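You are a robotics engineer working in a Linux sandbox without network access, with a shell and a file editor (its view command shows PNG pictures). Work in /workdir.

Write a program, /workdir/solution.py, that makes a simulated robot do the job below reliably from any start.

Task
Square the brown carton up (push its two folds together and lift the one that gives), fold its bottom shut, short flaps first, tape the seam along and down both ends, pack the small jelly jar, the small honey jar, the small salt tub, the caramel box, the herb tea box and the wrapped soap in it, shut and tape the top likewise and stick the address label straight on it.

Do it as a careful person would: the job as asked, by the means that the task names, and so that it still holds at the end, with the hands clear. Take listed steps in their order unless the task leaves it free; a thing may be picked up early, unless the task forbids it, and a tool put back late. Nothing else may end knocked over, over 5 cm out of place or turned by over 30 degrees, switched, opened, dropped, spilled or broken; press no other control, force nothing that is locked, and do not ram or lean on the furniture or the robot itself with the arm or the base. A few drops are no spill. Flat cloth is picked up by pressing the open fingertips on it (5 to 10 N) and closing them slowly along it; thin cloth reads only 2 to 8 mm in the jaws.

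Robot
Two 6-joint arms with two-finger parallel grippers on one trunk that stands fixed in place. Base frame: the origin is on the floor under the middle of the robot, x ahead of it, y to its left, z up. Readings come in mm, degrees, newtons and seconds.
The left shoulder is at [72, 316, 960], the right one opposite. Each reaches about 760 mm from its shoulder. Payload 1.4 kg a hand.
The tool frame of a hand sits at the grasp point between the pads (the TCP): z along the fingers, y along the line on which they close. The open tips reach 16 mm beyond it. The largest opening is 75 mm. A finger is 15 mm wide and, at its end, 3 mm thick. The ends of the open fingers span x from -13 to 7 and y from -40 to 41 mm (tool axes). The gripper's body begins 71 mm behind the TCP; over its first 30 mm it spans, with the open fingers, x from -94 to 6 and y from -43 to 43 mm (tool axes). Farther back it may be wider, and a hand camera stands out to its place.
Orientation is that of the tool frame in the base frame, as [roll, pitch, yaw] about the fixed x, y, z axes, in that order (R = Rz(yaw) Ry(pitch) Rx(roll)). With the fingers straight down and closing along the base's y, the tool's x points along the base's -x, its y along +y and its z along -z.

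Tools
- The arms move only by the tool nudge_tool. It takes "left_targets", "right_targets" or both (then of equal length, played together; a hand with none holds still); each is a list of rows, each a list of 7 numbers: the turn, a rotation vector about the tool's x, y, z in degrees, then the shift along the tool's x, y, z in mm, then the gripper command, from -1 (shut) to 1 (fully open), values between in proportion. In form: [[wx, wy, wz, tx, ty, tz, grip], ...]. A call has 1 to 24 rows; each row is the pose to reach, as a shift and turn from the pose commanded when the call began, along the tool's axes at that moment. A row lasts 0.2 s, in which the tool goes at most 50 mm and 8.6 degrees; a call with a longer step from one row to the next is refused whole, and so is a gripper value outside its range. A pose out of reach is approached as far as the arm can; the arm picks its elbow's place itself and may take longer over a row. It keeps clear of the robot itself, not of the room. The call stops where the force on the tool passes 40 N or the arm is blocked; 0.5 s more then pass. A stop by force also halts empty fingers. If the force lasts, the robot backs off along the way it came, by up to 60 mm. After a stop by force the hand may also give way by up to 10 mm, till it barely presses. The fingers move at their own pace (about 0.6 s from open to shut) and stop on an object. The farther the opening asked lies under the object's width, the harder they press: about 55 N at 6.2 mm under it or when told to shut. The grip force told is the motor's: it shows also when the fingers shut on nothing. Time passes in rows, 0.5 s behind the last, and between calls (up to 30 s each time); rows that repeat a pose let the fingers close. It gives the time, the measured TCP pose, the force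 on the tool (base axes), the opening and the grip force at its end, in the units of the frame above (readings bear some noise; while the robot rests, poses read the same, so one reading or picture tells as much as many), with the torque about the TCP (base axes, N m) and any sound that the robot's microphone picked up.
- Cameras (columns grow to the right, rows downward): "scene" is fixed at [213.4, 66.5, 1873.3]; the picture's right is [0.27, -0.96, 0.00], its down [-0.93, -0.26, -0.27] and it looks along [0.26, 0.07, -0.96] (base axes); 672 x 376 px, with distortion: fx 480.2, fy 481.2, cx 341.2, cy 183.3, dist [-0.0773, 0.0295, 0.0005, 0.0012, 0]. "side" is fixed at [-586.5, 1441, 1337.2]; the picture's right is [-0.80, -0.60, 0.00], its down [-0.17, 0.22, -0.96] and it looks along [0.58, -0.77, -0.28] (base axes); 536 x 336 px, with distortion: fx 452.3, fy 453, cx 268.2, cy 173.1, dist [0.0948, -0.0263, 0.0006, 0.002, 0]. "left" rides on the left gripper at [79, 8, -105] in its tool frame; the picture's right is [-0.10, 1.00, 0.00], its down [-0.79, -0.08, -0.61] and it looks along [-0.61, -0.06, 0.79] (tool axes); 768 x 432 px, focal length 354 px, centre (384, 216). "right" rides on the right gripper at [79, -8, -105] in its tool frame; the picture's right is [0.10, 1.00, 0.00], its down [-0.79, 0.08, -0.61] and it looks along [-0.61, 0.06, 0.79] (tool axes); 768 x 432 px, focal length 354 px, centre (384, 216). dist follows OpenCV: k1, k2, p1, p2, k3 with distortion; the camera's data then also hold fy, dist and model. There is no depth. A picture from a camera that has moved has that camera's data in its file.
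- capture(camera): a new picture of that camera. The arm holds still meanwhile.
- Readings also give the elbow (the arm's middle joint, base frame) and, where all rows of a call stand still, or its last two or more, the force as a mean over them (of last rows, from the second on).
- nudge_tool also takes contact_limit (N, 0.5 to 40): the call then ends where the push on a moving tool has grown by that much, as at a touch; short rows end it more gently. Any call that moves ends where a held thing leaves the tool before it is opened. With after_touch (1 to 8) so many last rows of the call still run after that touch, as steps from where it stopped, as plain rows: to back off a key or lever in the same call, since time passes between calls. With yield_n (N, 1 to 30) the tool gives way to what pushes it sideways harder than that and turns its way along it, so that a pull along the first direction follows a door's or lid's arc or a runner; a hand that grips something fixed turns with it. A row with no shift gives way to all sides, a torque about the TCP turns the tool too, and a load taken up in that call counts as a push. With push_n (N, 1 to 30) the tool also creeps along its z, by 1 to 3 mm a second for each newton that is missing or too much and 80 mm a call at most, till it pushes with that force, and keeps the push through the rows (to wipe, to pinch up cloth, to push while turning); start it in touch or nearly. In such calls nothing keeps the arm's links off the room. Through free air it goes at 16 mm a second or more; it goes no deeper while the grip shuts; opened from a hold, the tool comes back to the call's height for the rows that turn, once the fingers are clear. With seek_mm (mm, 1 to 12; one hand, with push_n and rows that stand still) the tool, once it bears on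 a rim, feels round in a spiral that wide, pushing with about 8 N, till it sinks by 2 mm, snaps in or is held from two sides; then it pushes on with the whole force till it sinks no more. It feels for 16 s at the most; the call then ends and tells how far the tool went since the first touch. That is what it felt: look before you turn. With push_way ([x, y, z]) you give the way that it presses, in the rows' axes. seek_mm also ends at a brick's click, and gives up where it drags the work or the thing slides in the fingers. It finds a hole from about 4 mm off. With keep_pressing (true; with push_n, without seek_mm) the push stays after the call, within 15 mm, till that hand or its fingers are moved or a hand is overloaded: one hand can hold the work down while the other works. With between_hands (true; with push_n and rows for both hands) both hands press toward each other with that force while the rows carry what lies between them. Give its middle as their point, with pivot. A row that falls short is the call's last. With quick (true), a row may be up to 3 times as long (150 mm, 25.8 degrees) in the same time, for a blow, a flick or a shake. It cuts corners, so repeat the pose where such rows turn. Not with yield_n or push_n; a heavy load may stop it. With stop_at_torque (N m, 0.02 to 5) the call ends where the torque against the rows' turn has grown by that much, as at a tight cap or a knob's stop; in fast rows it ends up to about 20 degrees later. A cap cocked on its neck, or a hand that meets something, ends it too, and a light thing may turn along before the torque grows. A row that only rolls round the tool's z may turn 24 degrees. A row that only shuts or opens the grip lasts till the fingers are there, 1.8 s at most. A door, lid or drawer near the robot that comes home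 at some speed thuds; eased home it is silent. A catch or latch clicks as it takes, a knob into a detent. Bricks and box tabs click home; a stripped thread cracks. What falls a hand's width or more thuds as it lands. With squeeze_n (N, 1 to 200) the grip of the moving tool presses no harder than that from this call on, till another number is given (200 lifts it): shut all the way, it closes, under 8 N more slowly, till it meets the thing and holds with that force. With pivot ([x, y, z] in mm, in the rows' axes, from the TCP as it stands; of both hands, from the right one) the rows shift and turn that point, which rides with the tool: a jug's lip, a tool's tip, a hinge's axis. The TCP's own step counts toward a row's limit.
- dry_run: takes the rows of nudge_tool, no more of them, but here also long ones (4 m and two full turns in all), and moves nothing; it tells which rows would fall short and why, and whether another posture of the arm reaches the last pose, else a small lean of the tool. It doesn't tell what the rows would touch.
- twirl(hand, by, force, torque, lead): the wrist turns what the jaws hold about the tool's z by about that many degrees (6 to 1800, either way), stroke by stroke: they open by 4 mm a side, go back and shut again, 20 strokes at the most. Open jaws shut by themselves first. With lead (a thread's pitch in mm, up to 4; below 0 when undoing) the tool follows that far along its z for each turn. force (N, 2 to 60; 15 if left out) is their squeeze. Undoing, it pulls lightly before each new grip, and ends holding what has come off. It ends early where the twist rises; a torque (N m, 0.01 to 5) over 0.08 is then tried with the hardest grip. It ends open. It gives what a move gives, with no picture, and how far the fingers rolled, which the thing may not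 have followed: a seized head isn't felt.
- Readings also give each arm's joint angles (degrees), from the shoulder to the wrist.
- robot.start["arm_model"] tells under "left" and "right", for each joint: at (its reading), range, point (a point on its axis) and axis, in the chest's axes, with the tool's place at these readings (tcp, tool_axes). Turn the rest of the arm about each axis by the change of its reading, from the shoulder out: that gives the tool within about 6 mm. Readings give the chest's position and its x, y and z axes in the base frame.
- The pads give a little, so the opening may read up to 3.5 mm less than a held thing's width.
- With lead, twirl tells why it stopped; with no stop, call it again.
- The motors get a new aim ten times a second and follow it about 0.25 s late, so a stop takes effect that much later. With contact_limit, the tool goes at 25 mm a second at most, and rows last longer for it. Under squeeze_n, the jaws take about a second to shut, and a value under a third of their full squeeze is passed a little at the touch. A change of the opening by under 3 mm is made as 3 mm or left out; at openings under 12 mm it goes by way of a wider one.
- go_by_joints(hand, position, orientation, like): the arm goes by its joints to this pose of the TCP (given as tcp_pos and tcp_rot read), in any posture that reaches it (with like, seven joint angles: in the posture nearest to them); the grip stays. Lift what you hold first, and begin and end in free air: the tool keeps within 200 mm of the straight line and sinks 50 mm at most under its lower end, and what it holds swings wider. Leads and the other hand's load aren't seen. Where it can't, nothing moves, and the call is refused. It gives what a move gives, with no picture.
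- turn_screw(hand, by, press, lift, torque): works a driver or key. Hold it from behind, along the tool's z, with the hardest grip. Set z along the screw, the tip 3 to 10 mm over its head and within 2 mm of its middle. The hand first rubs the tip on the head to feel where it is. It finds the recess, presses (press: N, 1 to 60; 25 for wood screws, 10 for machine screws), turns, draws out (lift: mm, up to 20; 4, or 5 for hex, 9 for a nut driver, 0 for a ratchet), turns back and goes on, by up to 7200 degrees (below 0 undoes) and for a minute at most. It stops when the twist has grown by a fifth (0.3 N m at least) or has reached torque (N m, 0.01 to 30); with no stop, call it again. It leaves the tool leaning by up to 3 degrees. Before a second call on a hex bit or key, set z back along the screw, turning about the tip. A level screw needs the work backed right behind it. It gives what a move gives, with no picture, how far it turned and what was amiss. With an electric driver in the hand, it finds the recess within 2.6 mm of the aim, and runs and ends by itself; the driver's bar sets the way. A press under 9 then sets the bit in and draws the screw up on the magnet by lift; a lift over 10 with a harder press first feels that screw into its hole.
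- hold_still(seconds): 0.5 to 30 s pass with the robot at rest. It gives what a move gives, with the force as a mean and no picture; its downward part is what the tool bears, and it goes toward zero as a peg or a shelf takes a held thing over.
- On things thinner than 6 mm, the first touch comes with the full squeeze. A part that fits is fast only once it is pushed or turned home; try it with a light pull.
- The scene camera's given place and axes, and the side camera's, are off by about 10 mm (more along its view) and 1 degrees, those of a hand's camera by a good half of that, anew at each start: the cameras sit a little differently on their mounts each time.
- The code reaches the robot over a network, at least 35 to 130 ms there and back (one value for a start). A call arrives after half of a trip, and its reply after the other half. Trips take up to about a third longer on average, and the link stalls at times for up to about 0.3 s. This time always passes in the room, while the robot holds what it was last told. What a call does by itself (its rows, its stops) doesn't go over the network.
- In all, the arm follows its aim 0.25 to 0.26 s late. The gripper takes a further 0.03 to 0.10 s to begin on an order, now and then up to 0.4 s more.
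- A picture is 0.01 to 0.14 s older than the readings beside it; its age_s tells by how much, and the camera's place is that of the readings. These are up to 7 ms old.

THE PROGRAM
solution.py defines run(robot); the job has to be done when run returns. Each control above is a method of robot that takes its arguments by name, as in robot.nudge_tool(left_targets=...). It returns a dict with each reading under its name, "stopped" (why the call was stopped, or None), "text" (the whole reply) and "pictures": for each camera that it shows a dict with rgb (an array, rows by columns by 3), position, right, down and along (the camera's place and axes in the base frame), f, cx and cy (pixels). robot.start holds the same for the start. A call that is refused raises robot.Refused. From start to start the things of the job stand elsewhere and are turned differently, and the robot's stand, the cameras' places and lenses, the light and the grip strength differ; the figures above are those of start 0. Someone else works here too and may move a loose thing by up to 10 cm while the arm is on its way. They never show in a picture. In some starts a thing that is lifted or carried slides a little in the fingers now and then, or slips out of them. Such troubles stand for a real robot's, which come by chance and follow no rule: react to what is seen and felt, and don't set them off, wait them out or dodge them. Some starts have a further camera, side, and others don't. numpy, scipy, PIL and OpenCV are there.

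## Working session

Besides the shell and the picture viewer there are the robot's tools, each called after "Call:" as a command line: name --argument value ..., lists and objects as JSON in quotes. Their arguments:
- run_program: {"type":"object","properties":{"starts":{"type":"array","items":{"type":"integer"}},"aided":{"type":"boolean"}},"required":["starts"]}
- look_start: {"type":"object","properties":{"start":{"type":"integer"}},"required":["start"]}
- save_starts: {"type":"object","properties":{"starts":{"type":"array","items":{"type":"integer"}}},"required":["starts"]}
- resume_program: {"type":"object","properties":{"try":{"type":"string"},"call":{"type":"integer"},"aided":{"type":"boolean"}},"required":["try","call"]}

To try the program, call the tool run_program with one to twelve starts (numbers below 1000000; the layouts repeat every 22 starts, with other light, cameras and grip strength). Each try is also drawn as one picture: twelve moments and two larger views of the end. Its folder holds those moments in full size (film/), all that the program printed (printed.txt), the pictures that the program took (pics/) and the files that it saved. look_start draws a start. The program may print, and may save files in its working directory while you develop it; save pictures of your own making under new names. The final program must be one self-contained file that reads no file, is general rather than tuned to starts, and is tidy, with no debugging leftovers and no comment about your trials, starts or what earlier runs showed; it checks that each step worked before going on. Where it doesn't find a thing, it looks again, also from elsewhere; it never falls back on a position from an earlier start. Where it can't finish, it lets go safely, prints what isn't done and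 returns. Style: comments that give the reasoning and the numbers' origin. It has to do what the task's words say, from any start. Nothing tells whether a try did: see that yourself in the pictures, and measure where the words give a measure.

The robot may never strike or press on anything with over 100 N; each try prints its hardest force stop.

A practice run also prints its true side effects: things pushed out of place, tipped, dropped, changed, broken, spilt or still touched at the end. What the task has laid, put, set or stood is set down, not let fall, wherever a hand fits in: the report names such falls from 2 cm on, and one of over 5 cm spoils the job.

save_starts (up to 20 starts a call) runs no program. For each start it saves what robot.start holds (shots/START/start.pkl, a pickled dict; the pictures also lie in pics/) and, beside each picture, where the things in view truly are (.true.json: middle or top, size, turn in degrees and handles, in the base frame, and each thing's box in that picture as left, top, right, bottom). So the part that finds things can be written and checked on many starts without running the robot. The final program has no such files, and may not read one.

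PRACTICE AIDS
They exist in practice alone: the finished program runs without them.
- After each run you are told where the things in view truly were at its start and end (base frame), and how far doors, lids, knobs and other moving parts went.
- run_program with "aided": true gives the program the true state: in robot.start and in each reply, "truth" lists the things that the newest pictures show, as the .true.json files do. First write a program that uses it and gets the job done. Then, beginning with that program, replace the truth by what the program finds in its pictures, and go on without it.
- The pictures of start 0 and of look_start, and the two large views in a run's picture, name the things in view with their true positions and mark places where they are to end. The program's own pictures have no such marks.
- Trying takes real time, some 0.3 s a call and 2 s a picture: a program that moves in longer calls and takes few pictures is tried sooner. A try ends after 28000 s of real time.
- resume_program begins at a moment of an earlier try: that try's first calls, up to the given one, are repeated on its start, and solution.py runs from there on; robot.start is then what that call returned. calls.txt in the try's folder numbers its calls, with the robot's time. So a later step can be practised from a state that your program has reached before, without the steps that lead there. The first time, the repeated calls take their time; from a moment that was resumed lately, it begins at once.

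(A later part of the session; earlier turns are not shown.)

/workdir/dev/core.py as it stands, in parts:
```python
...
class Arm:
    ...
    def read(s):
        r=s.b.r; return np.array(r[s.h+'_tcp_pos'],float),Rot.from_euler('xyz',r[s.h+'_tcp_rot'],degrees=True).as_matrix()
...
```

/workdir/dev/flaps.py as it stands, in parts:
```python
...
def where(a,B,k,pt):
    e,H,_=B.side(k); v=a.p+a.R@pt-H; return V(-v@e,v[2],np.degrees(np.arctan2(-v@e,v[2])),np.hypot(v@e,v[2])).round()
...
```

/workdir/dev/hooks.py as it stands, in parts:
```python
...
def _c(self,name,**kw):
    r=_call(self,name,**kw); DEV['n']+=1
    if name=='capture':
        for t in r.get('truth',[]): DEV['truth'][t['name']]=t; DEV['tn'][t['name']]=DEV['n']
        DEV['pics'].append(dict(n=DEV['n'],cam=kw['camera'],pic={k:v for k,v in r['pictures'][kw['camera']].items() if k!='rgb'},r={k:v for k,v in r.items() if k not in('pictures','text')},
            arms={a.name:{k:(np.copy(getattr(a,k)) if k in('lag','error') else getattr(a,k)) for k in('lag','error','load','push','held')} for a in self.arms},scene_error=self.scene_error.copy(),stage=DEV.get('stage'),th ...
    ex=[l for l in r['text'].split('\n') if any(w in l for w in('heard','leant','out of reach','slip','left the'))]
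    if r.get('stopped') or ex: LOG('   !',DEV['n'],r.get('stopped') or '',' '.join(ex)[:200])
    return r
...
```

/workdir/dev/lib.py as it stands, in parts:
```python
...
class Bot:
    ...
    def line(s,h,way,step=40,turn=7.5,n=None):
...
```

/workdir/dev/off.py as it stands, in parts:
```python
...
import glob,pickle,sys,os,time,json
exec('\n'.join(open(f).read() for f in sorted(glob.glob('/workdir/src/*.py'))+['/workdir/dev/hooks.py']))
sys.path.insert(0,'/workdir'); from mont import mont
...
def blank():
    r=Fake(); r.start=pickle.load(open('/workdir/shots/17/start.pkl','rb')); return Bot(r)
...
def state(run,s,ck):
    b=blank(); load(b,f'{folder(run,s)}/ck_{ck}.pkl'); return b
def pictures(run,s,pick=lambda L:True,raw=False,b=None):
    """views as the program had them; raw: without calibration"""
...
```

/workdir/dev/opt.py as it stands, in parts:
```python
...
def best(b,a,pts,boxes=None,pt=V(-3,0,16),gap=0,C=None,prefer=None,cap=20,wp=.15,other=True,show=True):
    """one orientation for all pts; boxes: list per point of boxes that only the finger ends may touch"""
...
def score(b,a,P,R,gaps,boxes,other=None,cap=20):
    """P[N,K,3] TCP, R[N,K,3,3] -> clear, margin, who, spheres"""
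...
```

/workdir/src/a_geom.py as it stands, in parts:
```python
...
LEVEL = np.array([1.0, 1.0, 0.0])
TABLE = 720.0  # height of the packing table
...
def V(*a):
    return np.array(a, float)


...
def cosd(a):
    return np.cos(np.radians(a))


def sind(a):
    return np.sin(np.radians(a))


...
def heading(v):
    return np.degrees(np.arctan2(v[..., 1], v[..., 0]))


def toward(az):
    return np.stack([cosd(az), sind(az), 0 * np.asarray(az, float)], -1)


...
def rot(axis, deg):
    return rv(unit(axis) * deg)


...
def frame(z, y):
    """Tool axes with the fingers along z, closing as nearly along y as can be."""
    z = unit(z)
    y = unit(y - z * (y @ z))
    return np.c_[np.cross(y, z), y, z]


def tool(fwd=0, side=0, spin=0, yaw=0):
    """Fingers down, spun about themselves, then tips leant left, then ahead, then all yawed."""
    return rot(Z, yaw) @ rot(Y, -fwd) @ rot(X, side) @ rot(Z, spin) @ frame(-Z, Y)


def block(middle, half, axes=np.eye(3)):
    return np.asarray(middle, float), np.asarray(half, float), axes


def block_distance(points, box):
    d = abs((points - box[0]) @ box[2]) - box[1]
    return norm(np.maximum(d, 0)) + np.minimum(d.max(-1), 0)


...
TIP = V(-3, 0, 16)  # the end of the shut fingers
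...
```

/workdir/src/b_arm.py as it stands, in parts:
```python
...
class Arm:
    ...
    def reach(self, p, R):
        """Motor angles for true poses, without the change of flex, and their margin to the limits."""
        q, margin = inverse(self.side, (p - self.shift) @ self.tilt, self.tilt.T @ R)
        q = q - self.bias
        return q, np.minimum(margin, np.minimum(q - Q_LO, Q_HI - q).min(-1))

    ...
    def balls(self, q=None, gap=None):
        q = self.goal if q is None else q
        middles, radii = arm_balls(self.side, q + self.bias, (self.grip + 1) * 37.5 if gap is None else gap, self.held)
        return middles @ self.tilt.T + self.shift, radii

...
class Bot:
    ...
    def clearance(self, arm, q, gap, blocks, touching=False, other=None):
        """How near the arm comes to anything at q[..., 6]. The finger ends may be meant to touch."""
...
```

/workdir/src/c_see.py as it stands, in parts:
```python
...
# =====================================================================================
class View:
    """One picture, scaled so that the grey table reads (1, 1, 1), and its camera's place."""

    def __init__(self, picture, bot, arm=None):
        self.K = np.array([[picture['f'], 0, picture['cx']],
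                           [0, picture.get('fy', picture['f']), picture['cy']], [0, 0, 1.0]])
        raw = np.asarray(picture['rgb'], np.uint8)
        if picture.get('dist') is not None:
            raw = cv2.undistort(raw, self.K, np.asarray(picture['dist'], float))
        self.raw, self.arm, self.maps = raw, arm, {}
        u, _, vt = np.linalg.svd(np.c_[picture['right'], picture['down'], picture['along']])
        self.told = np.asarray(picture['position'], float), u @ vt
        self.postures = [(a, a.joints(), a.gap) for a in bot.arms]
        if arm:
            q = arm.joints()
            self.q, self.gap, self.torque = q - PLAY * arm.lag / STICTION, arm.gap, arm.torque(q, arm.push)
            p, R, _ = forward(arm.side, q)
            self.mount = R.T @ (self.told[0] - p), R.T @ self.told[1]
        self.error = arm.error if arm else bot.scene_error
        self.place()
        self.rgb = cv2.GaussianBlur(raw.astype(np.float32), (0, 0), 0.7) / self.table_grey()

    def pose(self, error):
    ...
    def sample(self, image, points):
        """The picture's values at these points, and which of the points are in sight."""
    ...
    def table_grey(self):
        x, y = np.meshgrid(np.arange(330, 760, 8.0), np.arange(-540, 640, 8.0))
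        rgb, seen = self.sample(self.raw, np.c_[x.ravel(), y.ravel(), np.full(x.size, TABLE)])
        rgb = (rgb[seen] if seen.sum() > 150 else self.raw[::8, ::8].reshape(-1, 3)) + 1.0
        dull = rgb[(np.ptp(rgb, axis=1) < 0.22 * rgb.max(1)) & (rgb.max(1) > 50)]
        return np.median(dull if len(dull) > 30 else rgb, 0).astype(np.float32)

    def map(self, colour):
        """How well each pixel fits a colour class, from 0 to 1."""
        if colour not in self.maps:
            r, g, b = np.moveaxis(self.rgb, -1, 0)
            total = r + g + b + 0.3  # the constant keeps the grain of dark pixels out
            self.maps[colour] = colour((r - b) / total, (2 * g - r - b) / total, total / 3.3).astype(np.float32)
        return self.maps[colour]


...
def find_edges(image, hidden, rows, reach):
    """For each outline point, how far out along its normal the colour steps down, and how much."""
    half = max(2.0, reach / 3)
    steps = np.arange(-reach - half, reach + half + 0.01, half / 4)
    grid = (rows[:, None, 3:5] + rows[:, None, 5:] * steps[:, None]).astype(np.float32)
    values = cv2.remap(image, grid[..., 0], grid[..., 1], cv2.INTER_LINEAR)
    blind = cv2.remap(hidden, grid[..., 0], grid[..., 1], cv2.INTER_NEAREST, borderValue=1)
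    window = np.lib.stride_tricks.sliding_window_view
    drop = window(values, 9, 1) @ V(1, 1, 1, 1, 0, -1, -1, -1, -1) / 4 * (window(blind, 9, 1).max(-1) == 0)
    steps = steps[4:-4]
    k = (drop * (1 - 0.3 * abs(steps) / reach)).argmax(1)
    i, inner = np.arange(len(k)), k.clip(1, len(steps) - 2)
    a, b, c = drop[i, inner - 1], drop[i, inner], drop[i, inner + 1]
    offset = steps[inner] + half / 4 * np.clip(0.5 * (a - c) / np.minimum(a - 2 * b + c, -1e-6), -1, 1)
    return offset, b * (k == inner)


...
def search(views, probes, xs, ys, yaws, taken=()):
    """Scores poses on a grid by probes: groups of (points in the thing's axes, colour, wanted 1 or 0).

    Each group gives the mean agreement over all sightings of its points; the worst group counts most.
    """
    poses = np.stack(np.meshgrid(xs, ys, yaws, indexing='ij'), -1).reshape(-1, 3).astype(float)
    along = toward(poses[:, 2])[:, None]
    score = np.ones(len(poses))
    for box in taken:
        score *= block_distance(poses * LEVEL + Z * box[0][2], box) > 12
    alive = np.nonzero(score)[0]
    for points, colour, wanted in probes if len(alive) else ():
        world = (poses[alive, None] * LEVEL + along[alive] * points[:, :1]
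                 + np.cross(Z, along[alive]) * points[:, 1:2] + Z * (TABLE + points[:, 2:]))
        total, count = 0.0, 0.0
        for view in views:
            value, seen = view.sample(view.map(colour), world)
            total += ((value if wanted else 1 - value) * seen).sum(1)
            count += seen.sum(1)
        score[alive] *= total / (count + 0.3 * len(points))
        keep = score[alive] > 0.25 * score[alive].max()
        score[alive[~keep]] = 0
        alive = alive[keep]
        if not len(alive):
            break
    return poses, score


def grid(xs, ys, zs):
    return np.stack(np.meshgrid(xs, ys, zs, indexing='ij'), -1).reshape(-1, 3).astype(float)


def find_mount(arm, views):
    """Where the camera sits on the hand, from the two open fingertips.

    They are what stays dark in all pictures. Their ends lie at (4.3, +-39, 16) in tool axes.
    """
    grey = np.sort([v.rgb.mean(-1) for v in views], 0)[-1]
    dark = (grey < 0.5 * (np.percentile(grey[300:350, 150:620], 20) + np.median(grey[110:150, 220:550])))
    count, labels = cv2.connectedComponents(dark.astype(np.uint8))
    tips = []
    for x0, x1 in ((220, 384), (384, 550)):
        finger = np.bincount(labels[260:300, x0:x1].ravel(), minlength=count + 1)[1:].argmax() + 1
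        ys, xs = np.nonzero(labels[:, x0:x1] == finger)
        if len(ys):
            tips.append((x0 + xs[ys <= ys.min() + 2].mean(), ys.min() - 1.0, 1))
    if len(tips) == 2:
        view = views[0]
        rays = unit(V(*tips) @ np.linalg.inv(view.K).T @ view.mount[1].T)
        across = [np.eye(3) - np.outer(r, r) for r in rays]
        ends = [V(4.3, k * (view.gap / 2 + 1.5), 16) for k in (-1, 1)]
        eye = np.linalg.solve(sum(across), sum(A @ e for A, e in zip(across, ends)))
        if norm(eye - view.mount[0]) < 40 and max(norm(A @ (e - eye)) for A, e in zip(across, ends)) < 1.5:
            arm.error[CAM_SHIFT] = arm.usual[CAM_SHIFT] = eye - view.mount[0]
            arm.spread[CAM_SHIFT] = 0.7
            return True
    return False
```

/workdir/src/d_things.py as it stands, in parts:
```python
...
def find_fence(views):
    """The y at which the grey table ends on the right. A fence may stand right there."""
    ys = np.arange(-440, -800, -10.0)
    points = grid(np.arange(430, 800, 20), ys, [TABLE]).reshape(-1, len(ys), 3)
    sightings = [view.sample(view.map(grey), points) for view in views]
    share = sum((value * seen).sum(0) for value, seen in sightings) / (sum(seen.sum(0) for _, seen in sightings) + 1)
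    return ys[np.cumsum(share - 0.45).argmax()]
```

```bash
cd /workdir; python3 - <<'E'
import re
s=open('src/c_see.py').read()
s=s.replace("""        self.rgb = cv2.GaussianBlur(raw.astype(np.float32), (0, 0), 0.7) / self.table_grey()
""","""        self.grey = self.table_grey()

    @property
    def rgb(self):
        return cv2.GaussianBlur(self.raw.astype(np.float32), (0, 0), 0.7) / self.grey
""")
s=s.replace('''        """How well each pixel fits a colour class, from 0 to 1."""''','''        """How well each pixel fits a colour class, from 0 to FULL."""''')
s=s.replace("""            self.maps[colour] = colour((r - b) / total, (2 * g - r - b) / total, total / 3.3).astype(np.float32)
        return self.maps[colour]
""","""            self.maps[colour] = (FULL * colour((r - b) / total, (2 * g - r - b) / total, total / 3.3)).astype(np.uint8)
        return self.maps[colour]


def sightings(views, colour, points):
    \"\"\"The sum of a colour class over the views that show each point, and their number.\"\"\"
    samples = [view.sample(view.map(colour), points) for view in views]
    return sum(value * seen / FULL for value, seen in samples), sum(seen for _, seen in samples)
""")
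s=s.replace("class View:","FULL = 190  # colour classes are kept as bytes, with room for a third more than a full match\n\n\nclass View:",1)
s=s.replace("V(1, 1, 1, 1, 0, -1, -1, -1, -1) / 4 *","V(1, 1, 1, 1, 0, -1, -1, -1, -1) / (4 * FULL) *")
old=s[s.index("    for points, colour, wanted in probes if len(alive) else ():"):s.index("        keep = score[alive]")]
s=s.replace(old,"""    for points, colour, wanted in probes if len(alive) else ():
        for some in np.array_split(alive, len(alive) // 8000 + 1):
            along = toward(poses[some, 2])[:, None]
            world = (poses[some, None] * LEVEL + along * points[:, :1]
                     + np.cross(Z, along) * points[:, 1:2] + Z * (TABLE + points[:, 2:]))
            total, count = (a.sum(1) for a in sightings(views, colour, world))
            score[some] *= (total if wanted else count - total) / (count + 0.3 * len(points))
""")
s=s.replace("    along = toward(poses[:, 2])[:, None]\n    score","    score")
s=s.replace("grey = np.sort([v.rgb.mean(-1) for v in views], 0)[-1]","grey = np.max([v.rgb.mean(-1) for v in views], 0)")
open('src/c_see.py','w').write(s)
s=open('src/d_things.py').read()
old=s[s.index("    sightings = [view"):s.index("    return ys[np.cumsum")]
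s=s.replace(old,"""    total, count = (a.sum(0) for a in sightings(views, grey, points))
    share = total / (count + 1)
""")
open('src/d_things.py','w').write(s)
E
export OMP_NUM_THREADS=1 OPENBLAS_NUM_THREADS=1
cat > /tmp/t1.py <<'E'
exec(open('/workdir/dev/off.py').read())
b=blank(); L,R=b.arms
GR=frame(V(sind(20),0,-cosd(20)),-Y); GP=V(45,0,-8)
RP=(V(235,-33,0)-GP)@GR
o=[(u,0,0,15) for u in(-45,-20,5,30,55)]+[(133+30*cosd(t),25+30*sind(t),0,30) for t in range(0,360,60)]+[(235,-33,w,14) for w in(-16,16)]+[(195,-15,0,26)]
o=np.array(o,float); R.held=np.c_[(o[:,:3]-GP)@GR,o[:,3]]
def gunR(D,al):
    u=-D*cosd(al)-Z*sind(al); v=-D*sind(al)+Z*cosd(al); return np.c_[u,v,np.cross(u,v)]@GR
Rs=np.array([rot(Z,az)@rot(Y,-t)@rot(Z,s-az)@tool() for t in(0,15,30,45) for az in(range(0,360,30) if t else[0]) for s in range(0,360,20)])
for C,az in(((495,-10),-55),((480,30),-55),((520,-10),-55),((480,-40),-55),((495,-10),-45),((495,-10),-65)):
  for top in(899,829):
    a=toward(az); n=np.cross(Z,a); T=V(*C,top); out=[]
    for s,h,al in((128,-55,95),(120,12,85),(60,12,70),(0,12,55),(-105,12,48),(-128,0,40),(-128,-55,38),(-128,-55,56)):
        Rg=gunR(-a,al); q,m=R.reach(T+a*s+Z*h-Rg@RP,Rg); c,r=R.balls(q,24); cl=(block_distance(c,b.room[0])-r).min(); out.append((m,cl,(c,r)))
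    txt=' '.join(f'{m:.0f}/{cl:.0f}' for m,cl,_ in out)
    oth=tuple(np.concatenate([o[2][k] for o in out[5:]]) for k in(0,1)); best=[]
    for s,w in((0,0),(50,0),(50,35),(0,35),(85,20)):
        p=T+a*s+n*w-Rs@TIP; q,m=L.reach(p,Rs); ok=m>6; 
        if not ok.any(): best.append('-'); continue
        cl=b.clearance(L,q[ok],0,b.room+[block(T-Z*50,(114,79,50),rot(Z,az))],True,oth); i=cl.argmax(); z=Rs[ok][i][:,2]
        best.append(f'{s},{w}: cl{cl[i]:.0f} m{m[ok][i]:.0f} t{np.degrees(np.arccos(-z[2])):.0f}@{heading(z):.0f}')
    print(C,az,top,txt,'|',' | '.join(best))
E
python3 /tmp/t1.py
```

```text
(495, -10) -55 899 59/112 52/116 61/118 60/116 43/107 36/98 34/85 46/107 | 0,0: cl-52 m32 t45@-90 | 50,0: cl-63 m9 t30@-60 | 50,35: cl-62 m9 t30@-60 | 0,35: cl-55 m11 t45@-90 | 85,20: cl-61 m30 t45@-60
(495, -10) -55 829 61/109 66/115 67/118 60/115 43/104 35/81 34/34 46/90 | 0,0: cl-46 m32 t45@-90 | 50,0: cl-55 m19 t45@-30 | 50,35: cl-56 m46 t45@-60 | 0,35: cl-41 m16 t45@-90 | 85,20: cl-65 m23 t45@-60
(480, 30) -55 899 62/113 53/116 58/117 54/113 31/98 22/86 31/73 43/99 | 0,0: cl-52 m16 t30@-30 | 50,0: cl-47 m9 t45@30 | 50,35: cl-45 m10 t45@30 | 0,35: cl-59 m22 t45@-90 | 85,20: cl-56 m12 t30@0
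(480, 30) -55 829 66/110 67/116 70/116 55/111 40/96 33/68 32/33 43/77 | 0,0: cl-34 m49 t45@0 | 50,0: cl-45 m7 t45@0 | 50,35: cl-48 m11 t45@0 | 0,35: cl-43 m62 t45@-30 | 85,20: cl-52 m18 t45@-60
(520, -10) -55 899 51/108 44/113 56/117 57/115 42/105 37/96 37/91 49/105 | 0,0: cl-60 m13 t45@-90 | 50,0: cl-66 m7 t30@-30 | 50,35: cl-64 m29 t45@-60 | 0,35: cl-61 m17 t45@-90 | 85,20: cl-64 m15 t45@0
(520, -10) -55 829 61/104 59/112 69/116 62/113 45/102 38/91 37/43 49/99 | 0,0: cl-46 m17 t30@-30 | 50,0: cl-53 m37 t45@-30 | 50,35: cl-54 m31 t45@-60 | 0,35: cl-50 m51 t45@-30 | 85,20: cl-61 m24 t45@-60
(480, -40) -55 899 57/115 58/118 68/120 61/119 42/113 35/106 34/73 46/106 | 0,0: cl-48 m8 t30@-90 | 50,0: cl-55 m40 t45@-60 | 50,35: cl-50 m36 t45@-60 | 0,35: cl-43 m45 t45@-60 | 85,20: cl-56 m20 t45@-60
(480, -40) -55 829 57/111 68/118 60/119 59/118 42/100 35/68 33/33 46/77 | 0,0: cl-25 m27 t45@-90 | 50,0: cl-48 m23 t45@-90 | 50,35: cl-38 m43 t45@-60 | 0,35: cl-18 m11 t45@-90 | 85,20: cl-45 m20 t45@-60
(495, -10) -45 899 45/105 42/112 61/118 69/119 52/115 43/111 42/72 56/110 | 0,0: cl-26 m46 t45@-60 | 50,0: cl-40 m43 t45@-60 | 50,35: cl-33 m27 t45@-60 | 0,35: cl-17 m30 t45@-60 | 85,20: cl-45 m27 t45@-30
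(495, -10) -45 829 51/101 57/111 67/117 60/117 52/105 43/68 42/29 55/78 | 0,0: cl-7 m40 t45@-90 | 50,0: cl-6 m24 t45@-60 | 50,35: cl-4 m7 t45@-60 | 0,35: cl4 m32 t30@-60 | 85,20: cl-24 m27 t45@-30
(495, -10) -65 899 70/117 60/119 60/118 49/112 20/91 4/71 16/70 34/94 | 0,0: cl-56 m19 t45@-60 | 50,0: cl-61 m54 t45@-30 | 50,35: cl-64 m10 t45@-90 | 0,35: cl-60 m15 t30@-30 | 85,20: cl-61 m7 t45@0
(495, -10) -65 829 61/114 68/118 68/117 49/110 35/90 20/72 24/51 38/89 | 0,0: cl-23 m39 t30@-30 | 50,0: cl-34 m24 t45@0 | 50,35: cl-41 m7 t45@0 | 0,35: cl-30 m58 t45@0 | 85,20: cl-52 m21 t45@-60
```

```bash
cd /workdir; export OMP_NUM_THREADS=1 OPENBLAS_NUM_THREADS=1
sed -i 's/^for C,az in.*/for C,az in[((x,y),az) for az in(-35,-28,-20) for x,y in((495,-10),(470,35),(470,-40),(530,20))]:/; s/for s,w in((0,0),(50,0),(50,35),(0,35),(85,20))/for s,w in((0,15),(50,20),(-30,35))/' /tmp/t1.py; python3 /tmp/t1.py
```

```text
(495, -10) -35 899 27/93 28/104 59/118 66/120 62/119 52/114 51/66 56/107 | 0,15: cl4 m14 t45@-90 | 50,20: cl-1 m6 t45@-90 | -30,35: cl9 m18 t30@-90
(495, -10) -35 829 39/91 45/105 69/117 54/119 53/102 52/61 40/15 48/73 | 0,15: cl14 m14 t30@-90 | 50,20: cl20 m49 t45@-60 | -30,35: cl22 m39 t45@-90
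(470, 35) -35 899 35/99 34/108 58/117 70/119 57/117 48/104 46/49 61/89 | 0,15: cl-2 m62 t45@-60 | 50,20: cl-7 m51 t45@-30 | -30,35: cl-1 m41 t45@-90
(470, 35) -35 829 47/95 50/108 70/117 59/118 57/83 48/42 46/-6 57/53 | 0,15: cl10 m46 t45@-90 | 50,20: cl9 m54 t45@-60 | -30,35: cl14 m23 t30@-90
(470, -40) -35 899 38/101 39/111 66/120 58/119 56/120 50/104 46/49 48/89 | 0,15: cl14 m9 t30@-90 | 50,20: cl10 m23 t45@-60 | -30,35: cl23 m37 t45@-90
(470, -40) -35 829 40/98 48/111 60/119 45/120 45/83 45/42 37/-6 39/53 | 0,15: cl25 m37 t45@-90 | 50,20: cl28 m52 t45@-60 | -30,35: cl23 m45 t45@-90
(530, 20) -35 899 -1/72 3/88 45/112 64/117 65/117 56/114 54/86 67/115 | 0,15: cl-8 m12 t45@-60 | 50,20: cl-23 m11 t45@-60 | -30,35: cl-6 m38 t30@-60
(530, 20) -35 829 20/75 28/94 59/111 66/115 64/114 56/82 44/32 56/100 | 0,15: cl1 m32 t45@-90 | 50,20: cl4 m47 t45@-60 | -30,35: cl11 m34 t45@-90
(495, -10) -28 899 7/78 14/96 56/117 63/120 56/120 51/114 43/63 48/108 | 0,15: cl22 m20 t45@-90 | 50,20: cl17 m48 t45@-60 | -30,35: cl26 m32 t45@-90
(495, -10) -28 829 25/80 35/99 60/116 51/119 45/103 42/56 33/3 40/69 | 0,15: cl27 m34 t45@-90 | 50,20: cl30 m50 t45@-60 | -30,35: cl27 m12 t15@-120
(470, 35) -28 899 20/88 22/101 56/117 67/120 64/119 54/103 53/49 56/90 | 0,15: cl9 m19 t30@-90 | 50,20: cl14 m8 t45@-90 | -30,35: cl20 m23 t30@-90
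(470, 35) -28 829 34/87 41/103 67/116 55/119 53/84 52/41 39/-9 48/51 | 0,15: cl21 m46 t45@-90 | 50,20: cl27 m53 t45@-60 | -30,35: cl26 m45 t45@-90
(470, -40) -28 899 24/92 29/106 58/119 55/119 49/118 44/103 36/49 41/90 | 0,15: cl27 m7 t15@-90 | 50,20: cl32 m16 t45@-90 | -30,35: cl26 m40 t45@-90
(470, -40) -28 829 35/90 42/106 58/119 43/120 37/84 34/41 30/-9 31/51 | 0,15: cl30 m9 t15@-120 | 50,20: cl33 m38 t30@-60 | -30,35: cl29 m18 t15@-120
(530, 20) -28 899 -41/55 -31/69 42/111 67/118 65/119 60/118 53/78 58/118 | 0,15: cl7 m20 t45@-90 | 50,20: cl5 m12 t45@-60 | -30,35: cl17 m14 t45@-90
(530, 20) -28 829 -11/50 13/83 57/110 62/117 55/117 51/73 37/30 50/98 | 0,15: cl18 m33 t45@-90 | 50,20: cl25 m47 t45@-60 | -30,35: cl23 m26 t45@-90
(495, -10) -20 899 -39/56 -23/71 51/116 61/120 48/118 41/115 32/61 41/112 | 0,15: cl28 m25 t45@-90 | 50,20: cl32 m7 t45@-90 | -30,35: cl31 m18 t30@-90
(495, -10) -20 829 -5/57 20/89 51/115 49/120 36/100 31/53 26/-6 31/63 | 0,15: cl35 m13 t30@-90 | 50,20: cl42 m19 t30@-60 | -30,35: cl31 m30 t30@-90
(470, 35) -20 899 -21/57 2/88 53/116 64/120 54/119 49/104 41/50 47/94 | 0,15: cl34 m24 t30@-90 | 50,20: cl32 m22 t45@-90 | -30,35: cl31 m28 t30@-90
(470, 35) -20 829 14/72 28/94 57/115 52/119 43/88 40/44 32/-11 38/47 | 0,15: cl35 m35 t30@-90 | 50,20: cl41 m41 t30@-60 | -30,35: cl34 m15 t30@-120
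(470, -40) -20 899 -5/71 12/95 48/119 54/118 42/113 34/104 25/50 34/94 | 0,15: cl33 m8 t30@-90 | 50,20: cl42 m8 t30@-60 | -30,35: cl31 m26 t30@-90
(470, -40) -20 829 19/77 34/99 49/118 41/119 29/88 24/44 18/-11 23/47 | 0,15: cl35 m20 t30@-90 | 50,20: cl42 m23 t30@-60 | -30,35: cl31 m37 t30@-90
(530, 20) -20 899 -74/53 -57/67 37/108 70/119 57/120 49/120 41/72 50/120 | 0,15: cl28 m15 t45@-90 | 50,20: cl27 m41 t45@-60 | -30,35: cl28 m24 t45@-90
(530, 20) -20 829 -52/41 -26/56 52/108 60/117 46/119 40/67 30/26 41/91 | 0,15: cl28 m20 t45@-90 | 50,20: cl30 m39 t45@-60 | -30,35: cl31 m15 t30@-90
```

```bash
cd /workdir; export OMP_NUM_THREADS=1 OPENBLAS_NUM_THREADS=1
cat > /tmp/t2.py <<'E'
exec(open('/workdir/dev/off.py').read())
ims=[]
for s in (0,3,5,7,9,10):
    b,views,T=pictures(56,s); B=state(56,s,'end')
    P=grid(np.arange(950,100,-4),np.arange(760,-760,-4),[720]); shp=(len(np.arange(950,100,-4)),-1)
    S=[]
    for v in views:
        c,seen=v.sample(v.rgb,P); S.append(np.where(seen[:,None],c,np.nan))
    im=np.nan_to_num(np.nanmedian(S,0)).reshape(*shp,3); im=np.clip(im*120,0,255).astype(np.uint8)[:,:,::-1].copy()
    for x in range(200,900,100): cv2.putText(im,str(x),(0,(950-x)//4+3),0,.3,(0,255,255)); cv2.line(im,(22,(950-x)//4),(40,(950-x)//4),(0,255,255))
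    cv2.putText(im,f'{s} {B.board.x[0]:.0f}',(300,15),0,.5,(0,255,255)); ims.append(im)
    xs=np.arange(150,520,10.); pts=grid(xs,np.arange(-450,600,15),[720]).reshape(len(xs),-1,3)
    t,c=(a.sum(1) for a in sightings(views,grey,pts)); print(s,B.board.x[0],(t/(c+1)*10).astype(int))
cv2.imwrite('v/a.png',np.vstack([np.hstack(ims[:3]),np.hstack(ims[3:])]))
E
python3 /tmp/t2.py 2>&1 | grep -v -i warn
```

```text
Traceback (most recent call last):
  File "/tmp/t2.py", line 4, in <module>
    b,views,T=pictures(56,s); B=state(56,s,'end')
              ~~~~~~~~^^^^^^
  File "<string>", line 21, in pictures
  File "<string>", line 499, in __init__
  File "<string>", line 244, in joints
KeyError: 'left_tcp_rot'
```

View /workdir/v/a.png

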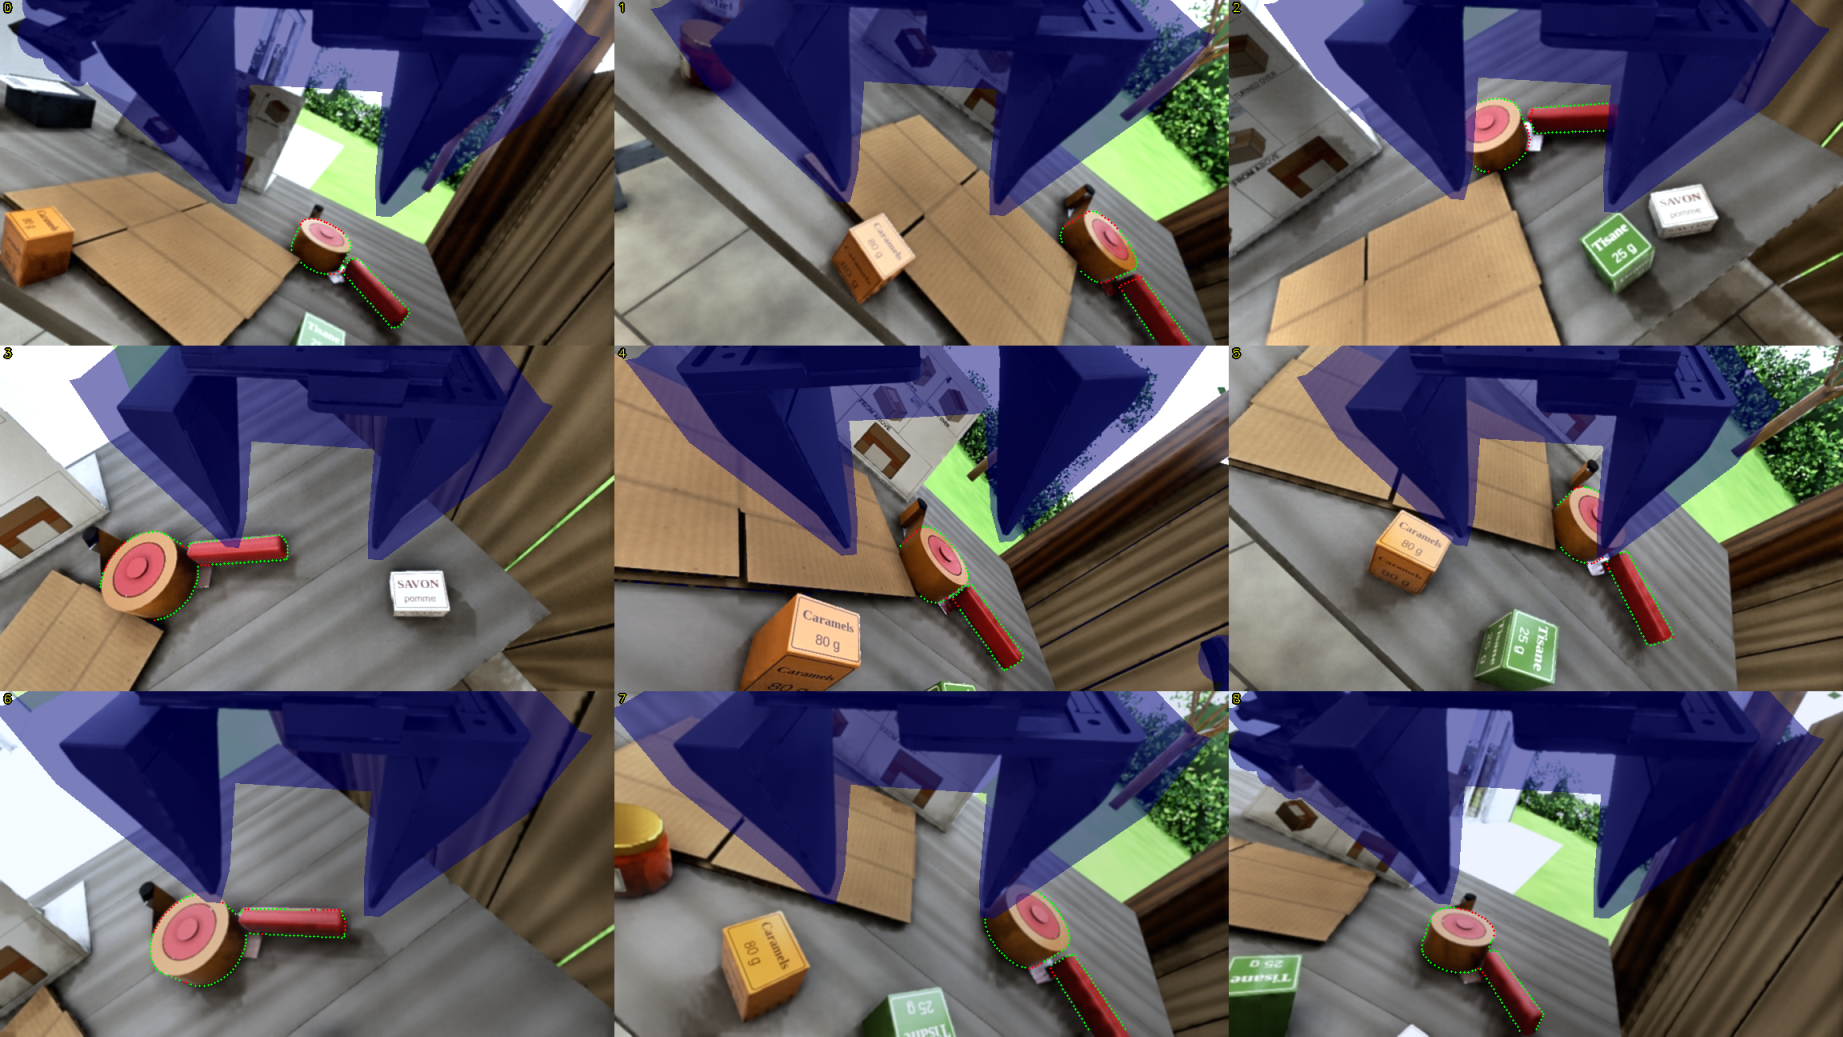

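```bash
cd /workdir; grep -n "def describe" -A3 dev/*.py | head; grep -n "^TAU\|def where" -A2 dev/flaps.py | head; cat runs/030_start17/printed.txt | cut -c1-170 | sed -n 1,30p; cat runs/046_start17/printed.txt | cut -c1-150 | head -24
python3 - <<'E'
s=open('/workdir/dev/hooks.py').read()
s=s.replace("r={k:v for k,v in r.items() if k not in('pictures','text')},","r=dict({k:v for k,v in self.reading.items() if k not in('pictures','text','arm_model')},truth=r.get('truth',[])),")
open('/workdir/dev/hooks.py','w').write(s)
E
```

```text
dev/flaps.py:11:def describe(R): return f'tilt {np.degrees(np.arccos(-R[2,2])):.0f} az {np.degrees(np.arctan2(R[1,2],R[0,2])):.0f} cam {np.degrees(np.arctan2(R[1,0],R[0,0])):.0f}'
dev/flaps.py-12-def other(b,a):
dev/flaps.py-13-    o=b.R if a is b.L else b.L
dev/flaps.py-14-    return body(o.h,*o.aim,(o.grip+1)*37.5)[:2] if hasattr(o,'aim') else None
3:TAU={'a':.27,'n':.4}
4-def plough_geo(B,k,t,R,al=0,s=25):
5-    """R[...,3,3] -> fingertip position, force on the flap"""
--
67:def where(a,B,k,pt):
68-    e,H,_=B.side(k); v=a.p+a.R@pt-H; return V(-v@e,v[2],np.degrees(np.arctan2(-v@e,v[2])),np.hypot(v@e,v[2])).round()
69-def shorts(b,B,top=100):
  CLEAR 55 {('right', 'mount'): (0.0, 'cam')}
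  CLEAR 56 {('right', 'mount'): (-2.0, 'cam')}
#58 in r p[360 -89 813] err[-2 -1 -1] 0deg felt[ 3.4 0.3 -3.1] gap 44.9
#59 r p[363 -88 813] err[ 1 0 -1] 0deg felt[ 1.3 0.1 -1.3] gap 2.6
#61 flip r p[347 -76 987] err[-1 -1 2] 0deg felt[ 0.4 -0.3 1.2] gap 2.6
     [('r', [330, -64, 866], 74.9)]
#63 down r p[347 -76 968] err[-1 -1 8] 0deg felt[ 0.6 1.3 -1.6] gap 2.6
     [('', [361, 86, 847], (90, -131.0)), ('r', [331, -62, 847], 74.9)]
CKPT held call 64
#67 l p[439 117 904] err[-4 -2 6] 1deg felt[ 1.8 -0.6 -4 ] gap 0.0
      c [395, 54, 846] yaw -152.0 tilt 90; cin [431, -14, 891] yaw -152.0 tilt None; bb=-1 fb=8 lb=-0 rb=-1 ft=0 lw=94 rw=94
      c [394, 56, 848] yaw -152.0 tilt 91; cin [430, -12, 892] yaw -152.0 tilt None; bb=-1 fb=1 lb=-0 rb=-1 ft=0 lw=94 rw=94
#71 l p[451 99 900] err[-5 0 2] 1deg felt[ 1.1 -0.4 -2.5] gap 0.0
      c [402, 37, 848] yaw -163.0 tilt 91; cin [425, -37, 892] yaw -163.0 tilt None; bb=-1 fb=4 lb=-0 rb=-1 ft=0 lw=106 rw=106
      c [398, 48, 848] yaw -157.0 tilt 91; cin [428, -23, 892] yaw -157.0 tilt None; bb=-1 fb=1 rb=-1 ft=0 bw=80 lw=100 rw=100
#75 l p[462 80 900] err[-4 2 3] 0deg felt[ 0.8 -0.5 -2.7] gap 0.0
      c [405, 26, 848] yaw -169.0 tilt 91; cin [420, -50, 892] yaw -169.0 tilt None; bb=-1 fb=5 lb=-0 rb=-1 ft=0 lw=112 rw=112
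      c [400, 44, 849] yaw -159.0 tilt 91; cin [427, -28, 892] yaw -159.0 tilt None; bb=-1 fb=1 rb=-1 ft=0 bw=78 lw=102 rw=102
#79 l p[472 58 903] err[-1 1 5] 0deg felt[ 1.4 -1.1 -3.3] gap 0.0
      c [408, 14, 848] yaw -176.0 tilt 91; cin [413, -63, 892] yaw -176.0 tilt None; bb=-1 fb=6 lb=-0 rb=-1 ft=0 lw=118 rw=118
      c [400, 44, 849] yaw -160.0 tilt 91; cin [427, -29, 892] yaw -160.0 tilt None; bb=-2 fb=2 rb=-1 ft=0 bw=78 lw=102 rw=102
      c [379, 68, 847] yaw -145.0 tilt 90; cin [422, 5, 892] yaw -145.0 tilt None; bb=35 fb=-1 lb=88 rb=86 bw=88 lw=92 rw=92
     box [424.   8. 847.] 35.0 92.3
   l n+ tilt 20 az 23 cam 179 al 40 ph 36 clear 12 3/2/root marg 12
   [32. 51. 32. 60.] [ 2.2 -4.5 -2.9] [420.7  11.8 847. ] 36
      c [382, 70, 846] yaw -146.0 tilt 90; cin [425, 6, 891] yaw -146.0 tilt None; bb=35 fb=34 lb=87 rb=87 bw=89 lw=91 rw=91
   [51. 29. 60. 59.] [ 2.2 -3.8 -6.5] [421.2  11.5 847. ] 36
      c [383, 70, 846] yaw -146.0 tilt 90; cin [425, 6, 891] yaw -146.0 tilt None; bb=35 fb=65 lb=88 rb=89 bw=89 lw=91 rw=91
   [50.  6. 83. 50.] [  0.9  -0.5 -17.4] [424.9   8.6 847. ] 35
      c [383, 70, 846] yaw -146.0 tilt 90; cin [425, 7, 891] yaw -146.0 tilt None; bb=35 fb=90 lb=90 rb=90 bw=89 lw=91 rw=91
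      c [382, 71, 846] yaw -146.0 tilt 90; cin [425, 8, 891] yaw -146.0 tilt None; bb=29 fb=90 lb=90 rb=93 bw=89 lw=91 rw=91
CKPT left call 112
      c [380, 74, 846] yaw -148.0 tilt 90; cin [421, 9, 891] yaw -148.0 tilt None; bb=29 fb=90 lb=90 rb=90 bw=89 lw=91 rw=91
   r n- tilt 50 az 22 cam -169 al -50 ph 40 clear 30  marg 46
   [61.  4. 87. 61.] [ 2.2  2.  -5.3]
      c [391, 61, 846] yaw -136.0 tilt 90; cin [444, 6, 891] yaw -136.0 tilt None; bb=29 fb=90 lb=90 rb=90 bw=88 lw=92 rw=92
   [56.  4. 86. 57.] [ 1.5  0.5 -9.7]
      c [391, 61, 846] yaw -136.0 tilt 90; cin [444, 6, 891] yaw -136.0 tilt None; bb=29 fb=90 lb=90 rb=90 bw=88 lw=92 rw=92
CKPT long call 119
      c [383, 54, 846] yaw -131.0 tilt 90; cin [441, 4, 891] yaw -131.0 tilt None; bb=29 fb=51 lb=86 rb=88 bw=89 lw=91 rw=91
CKPT longup call 121
```

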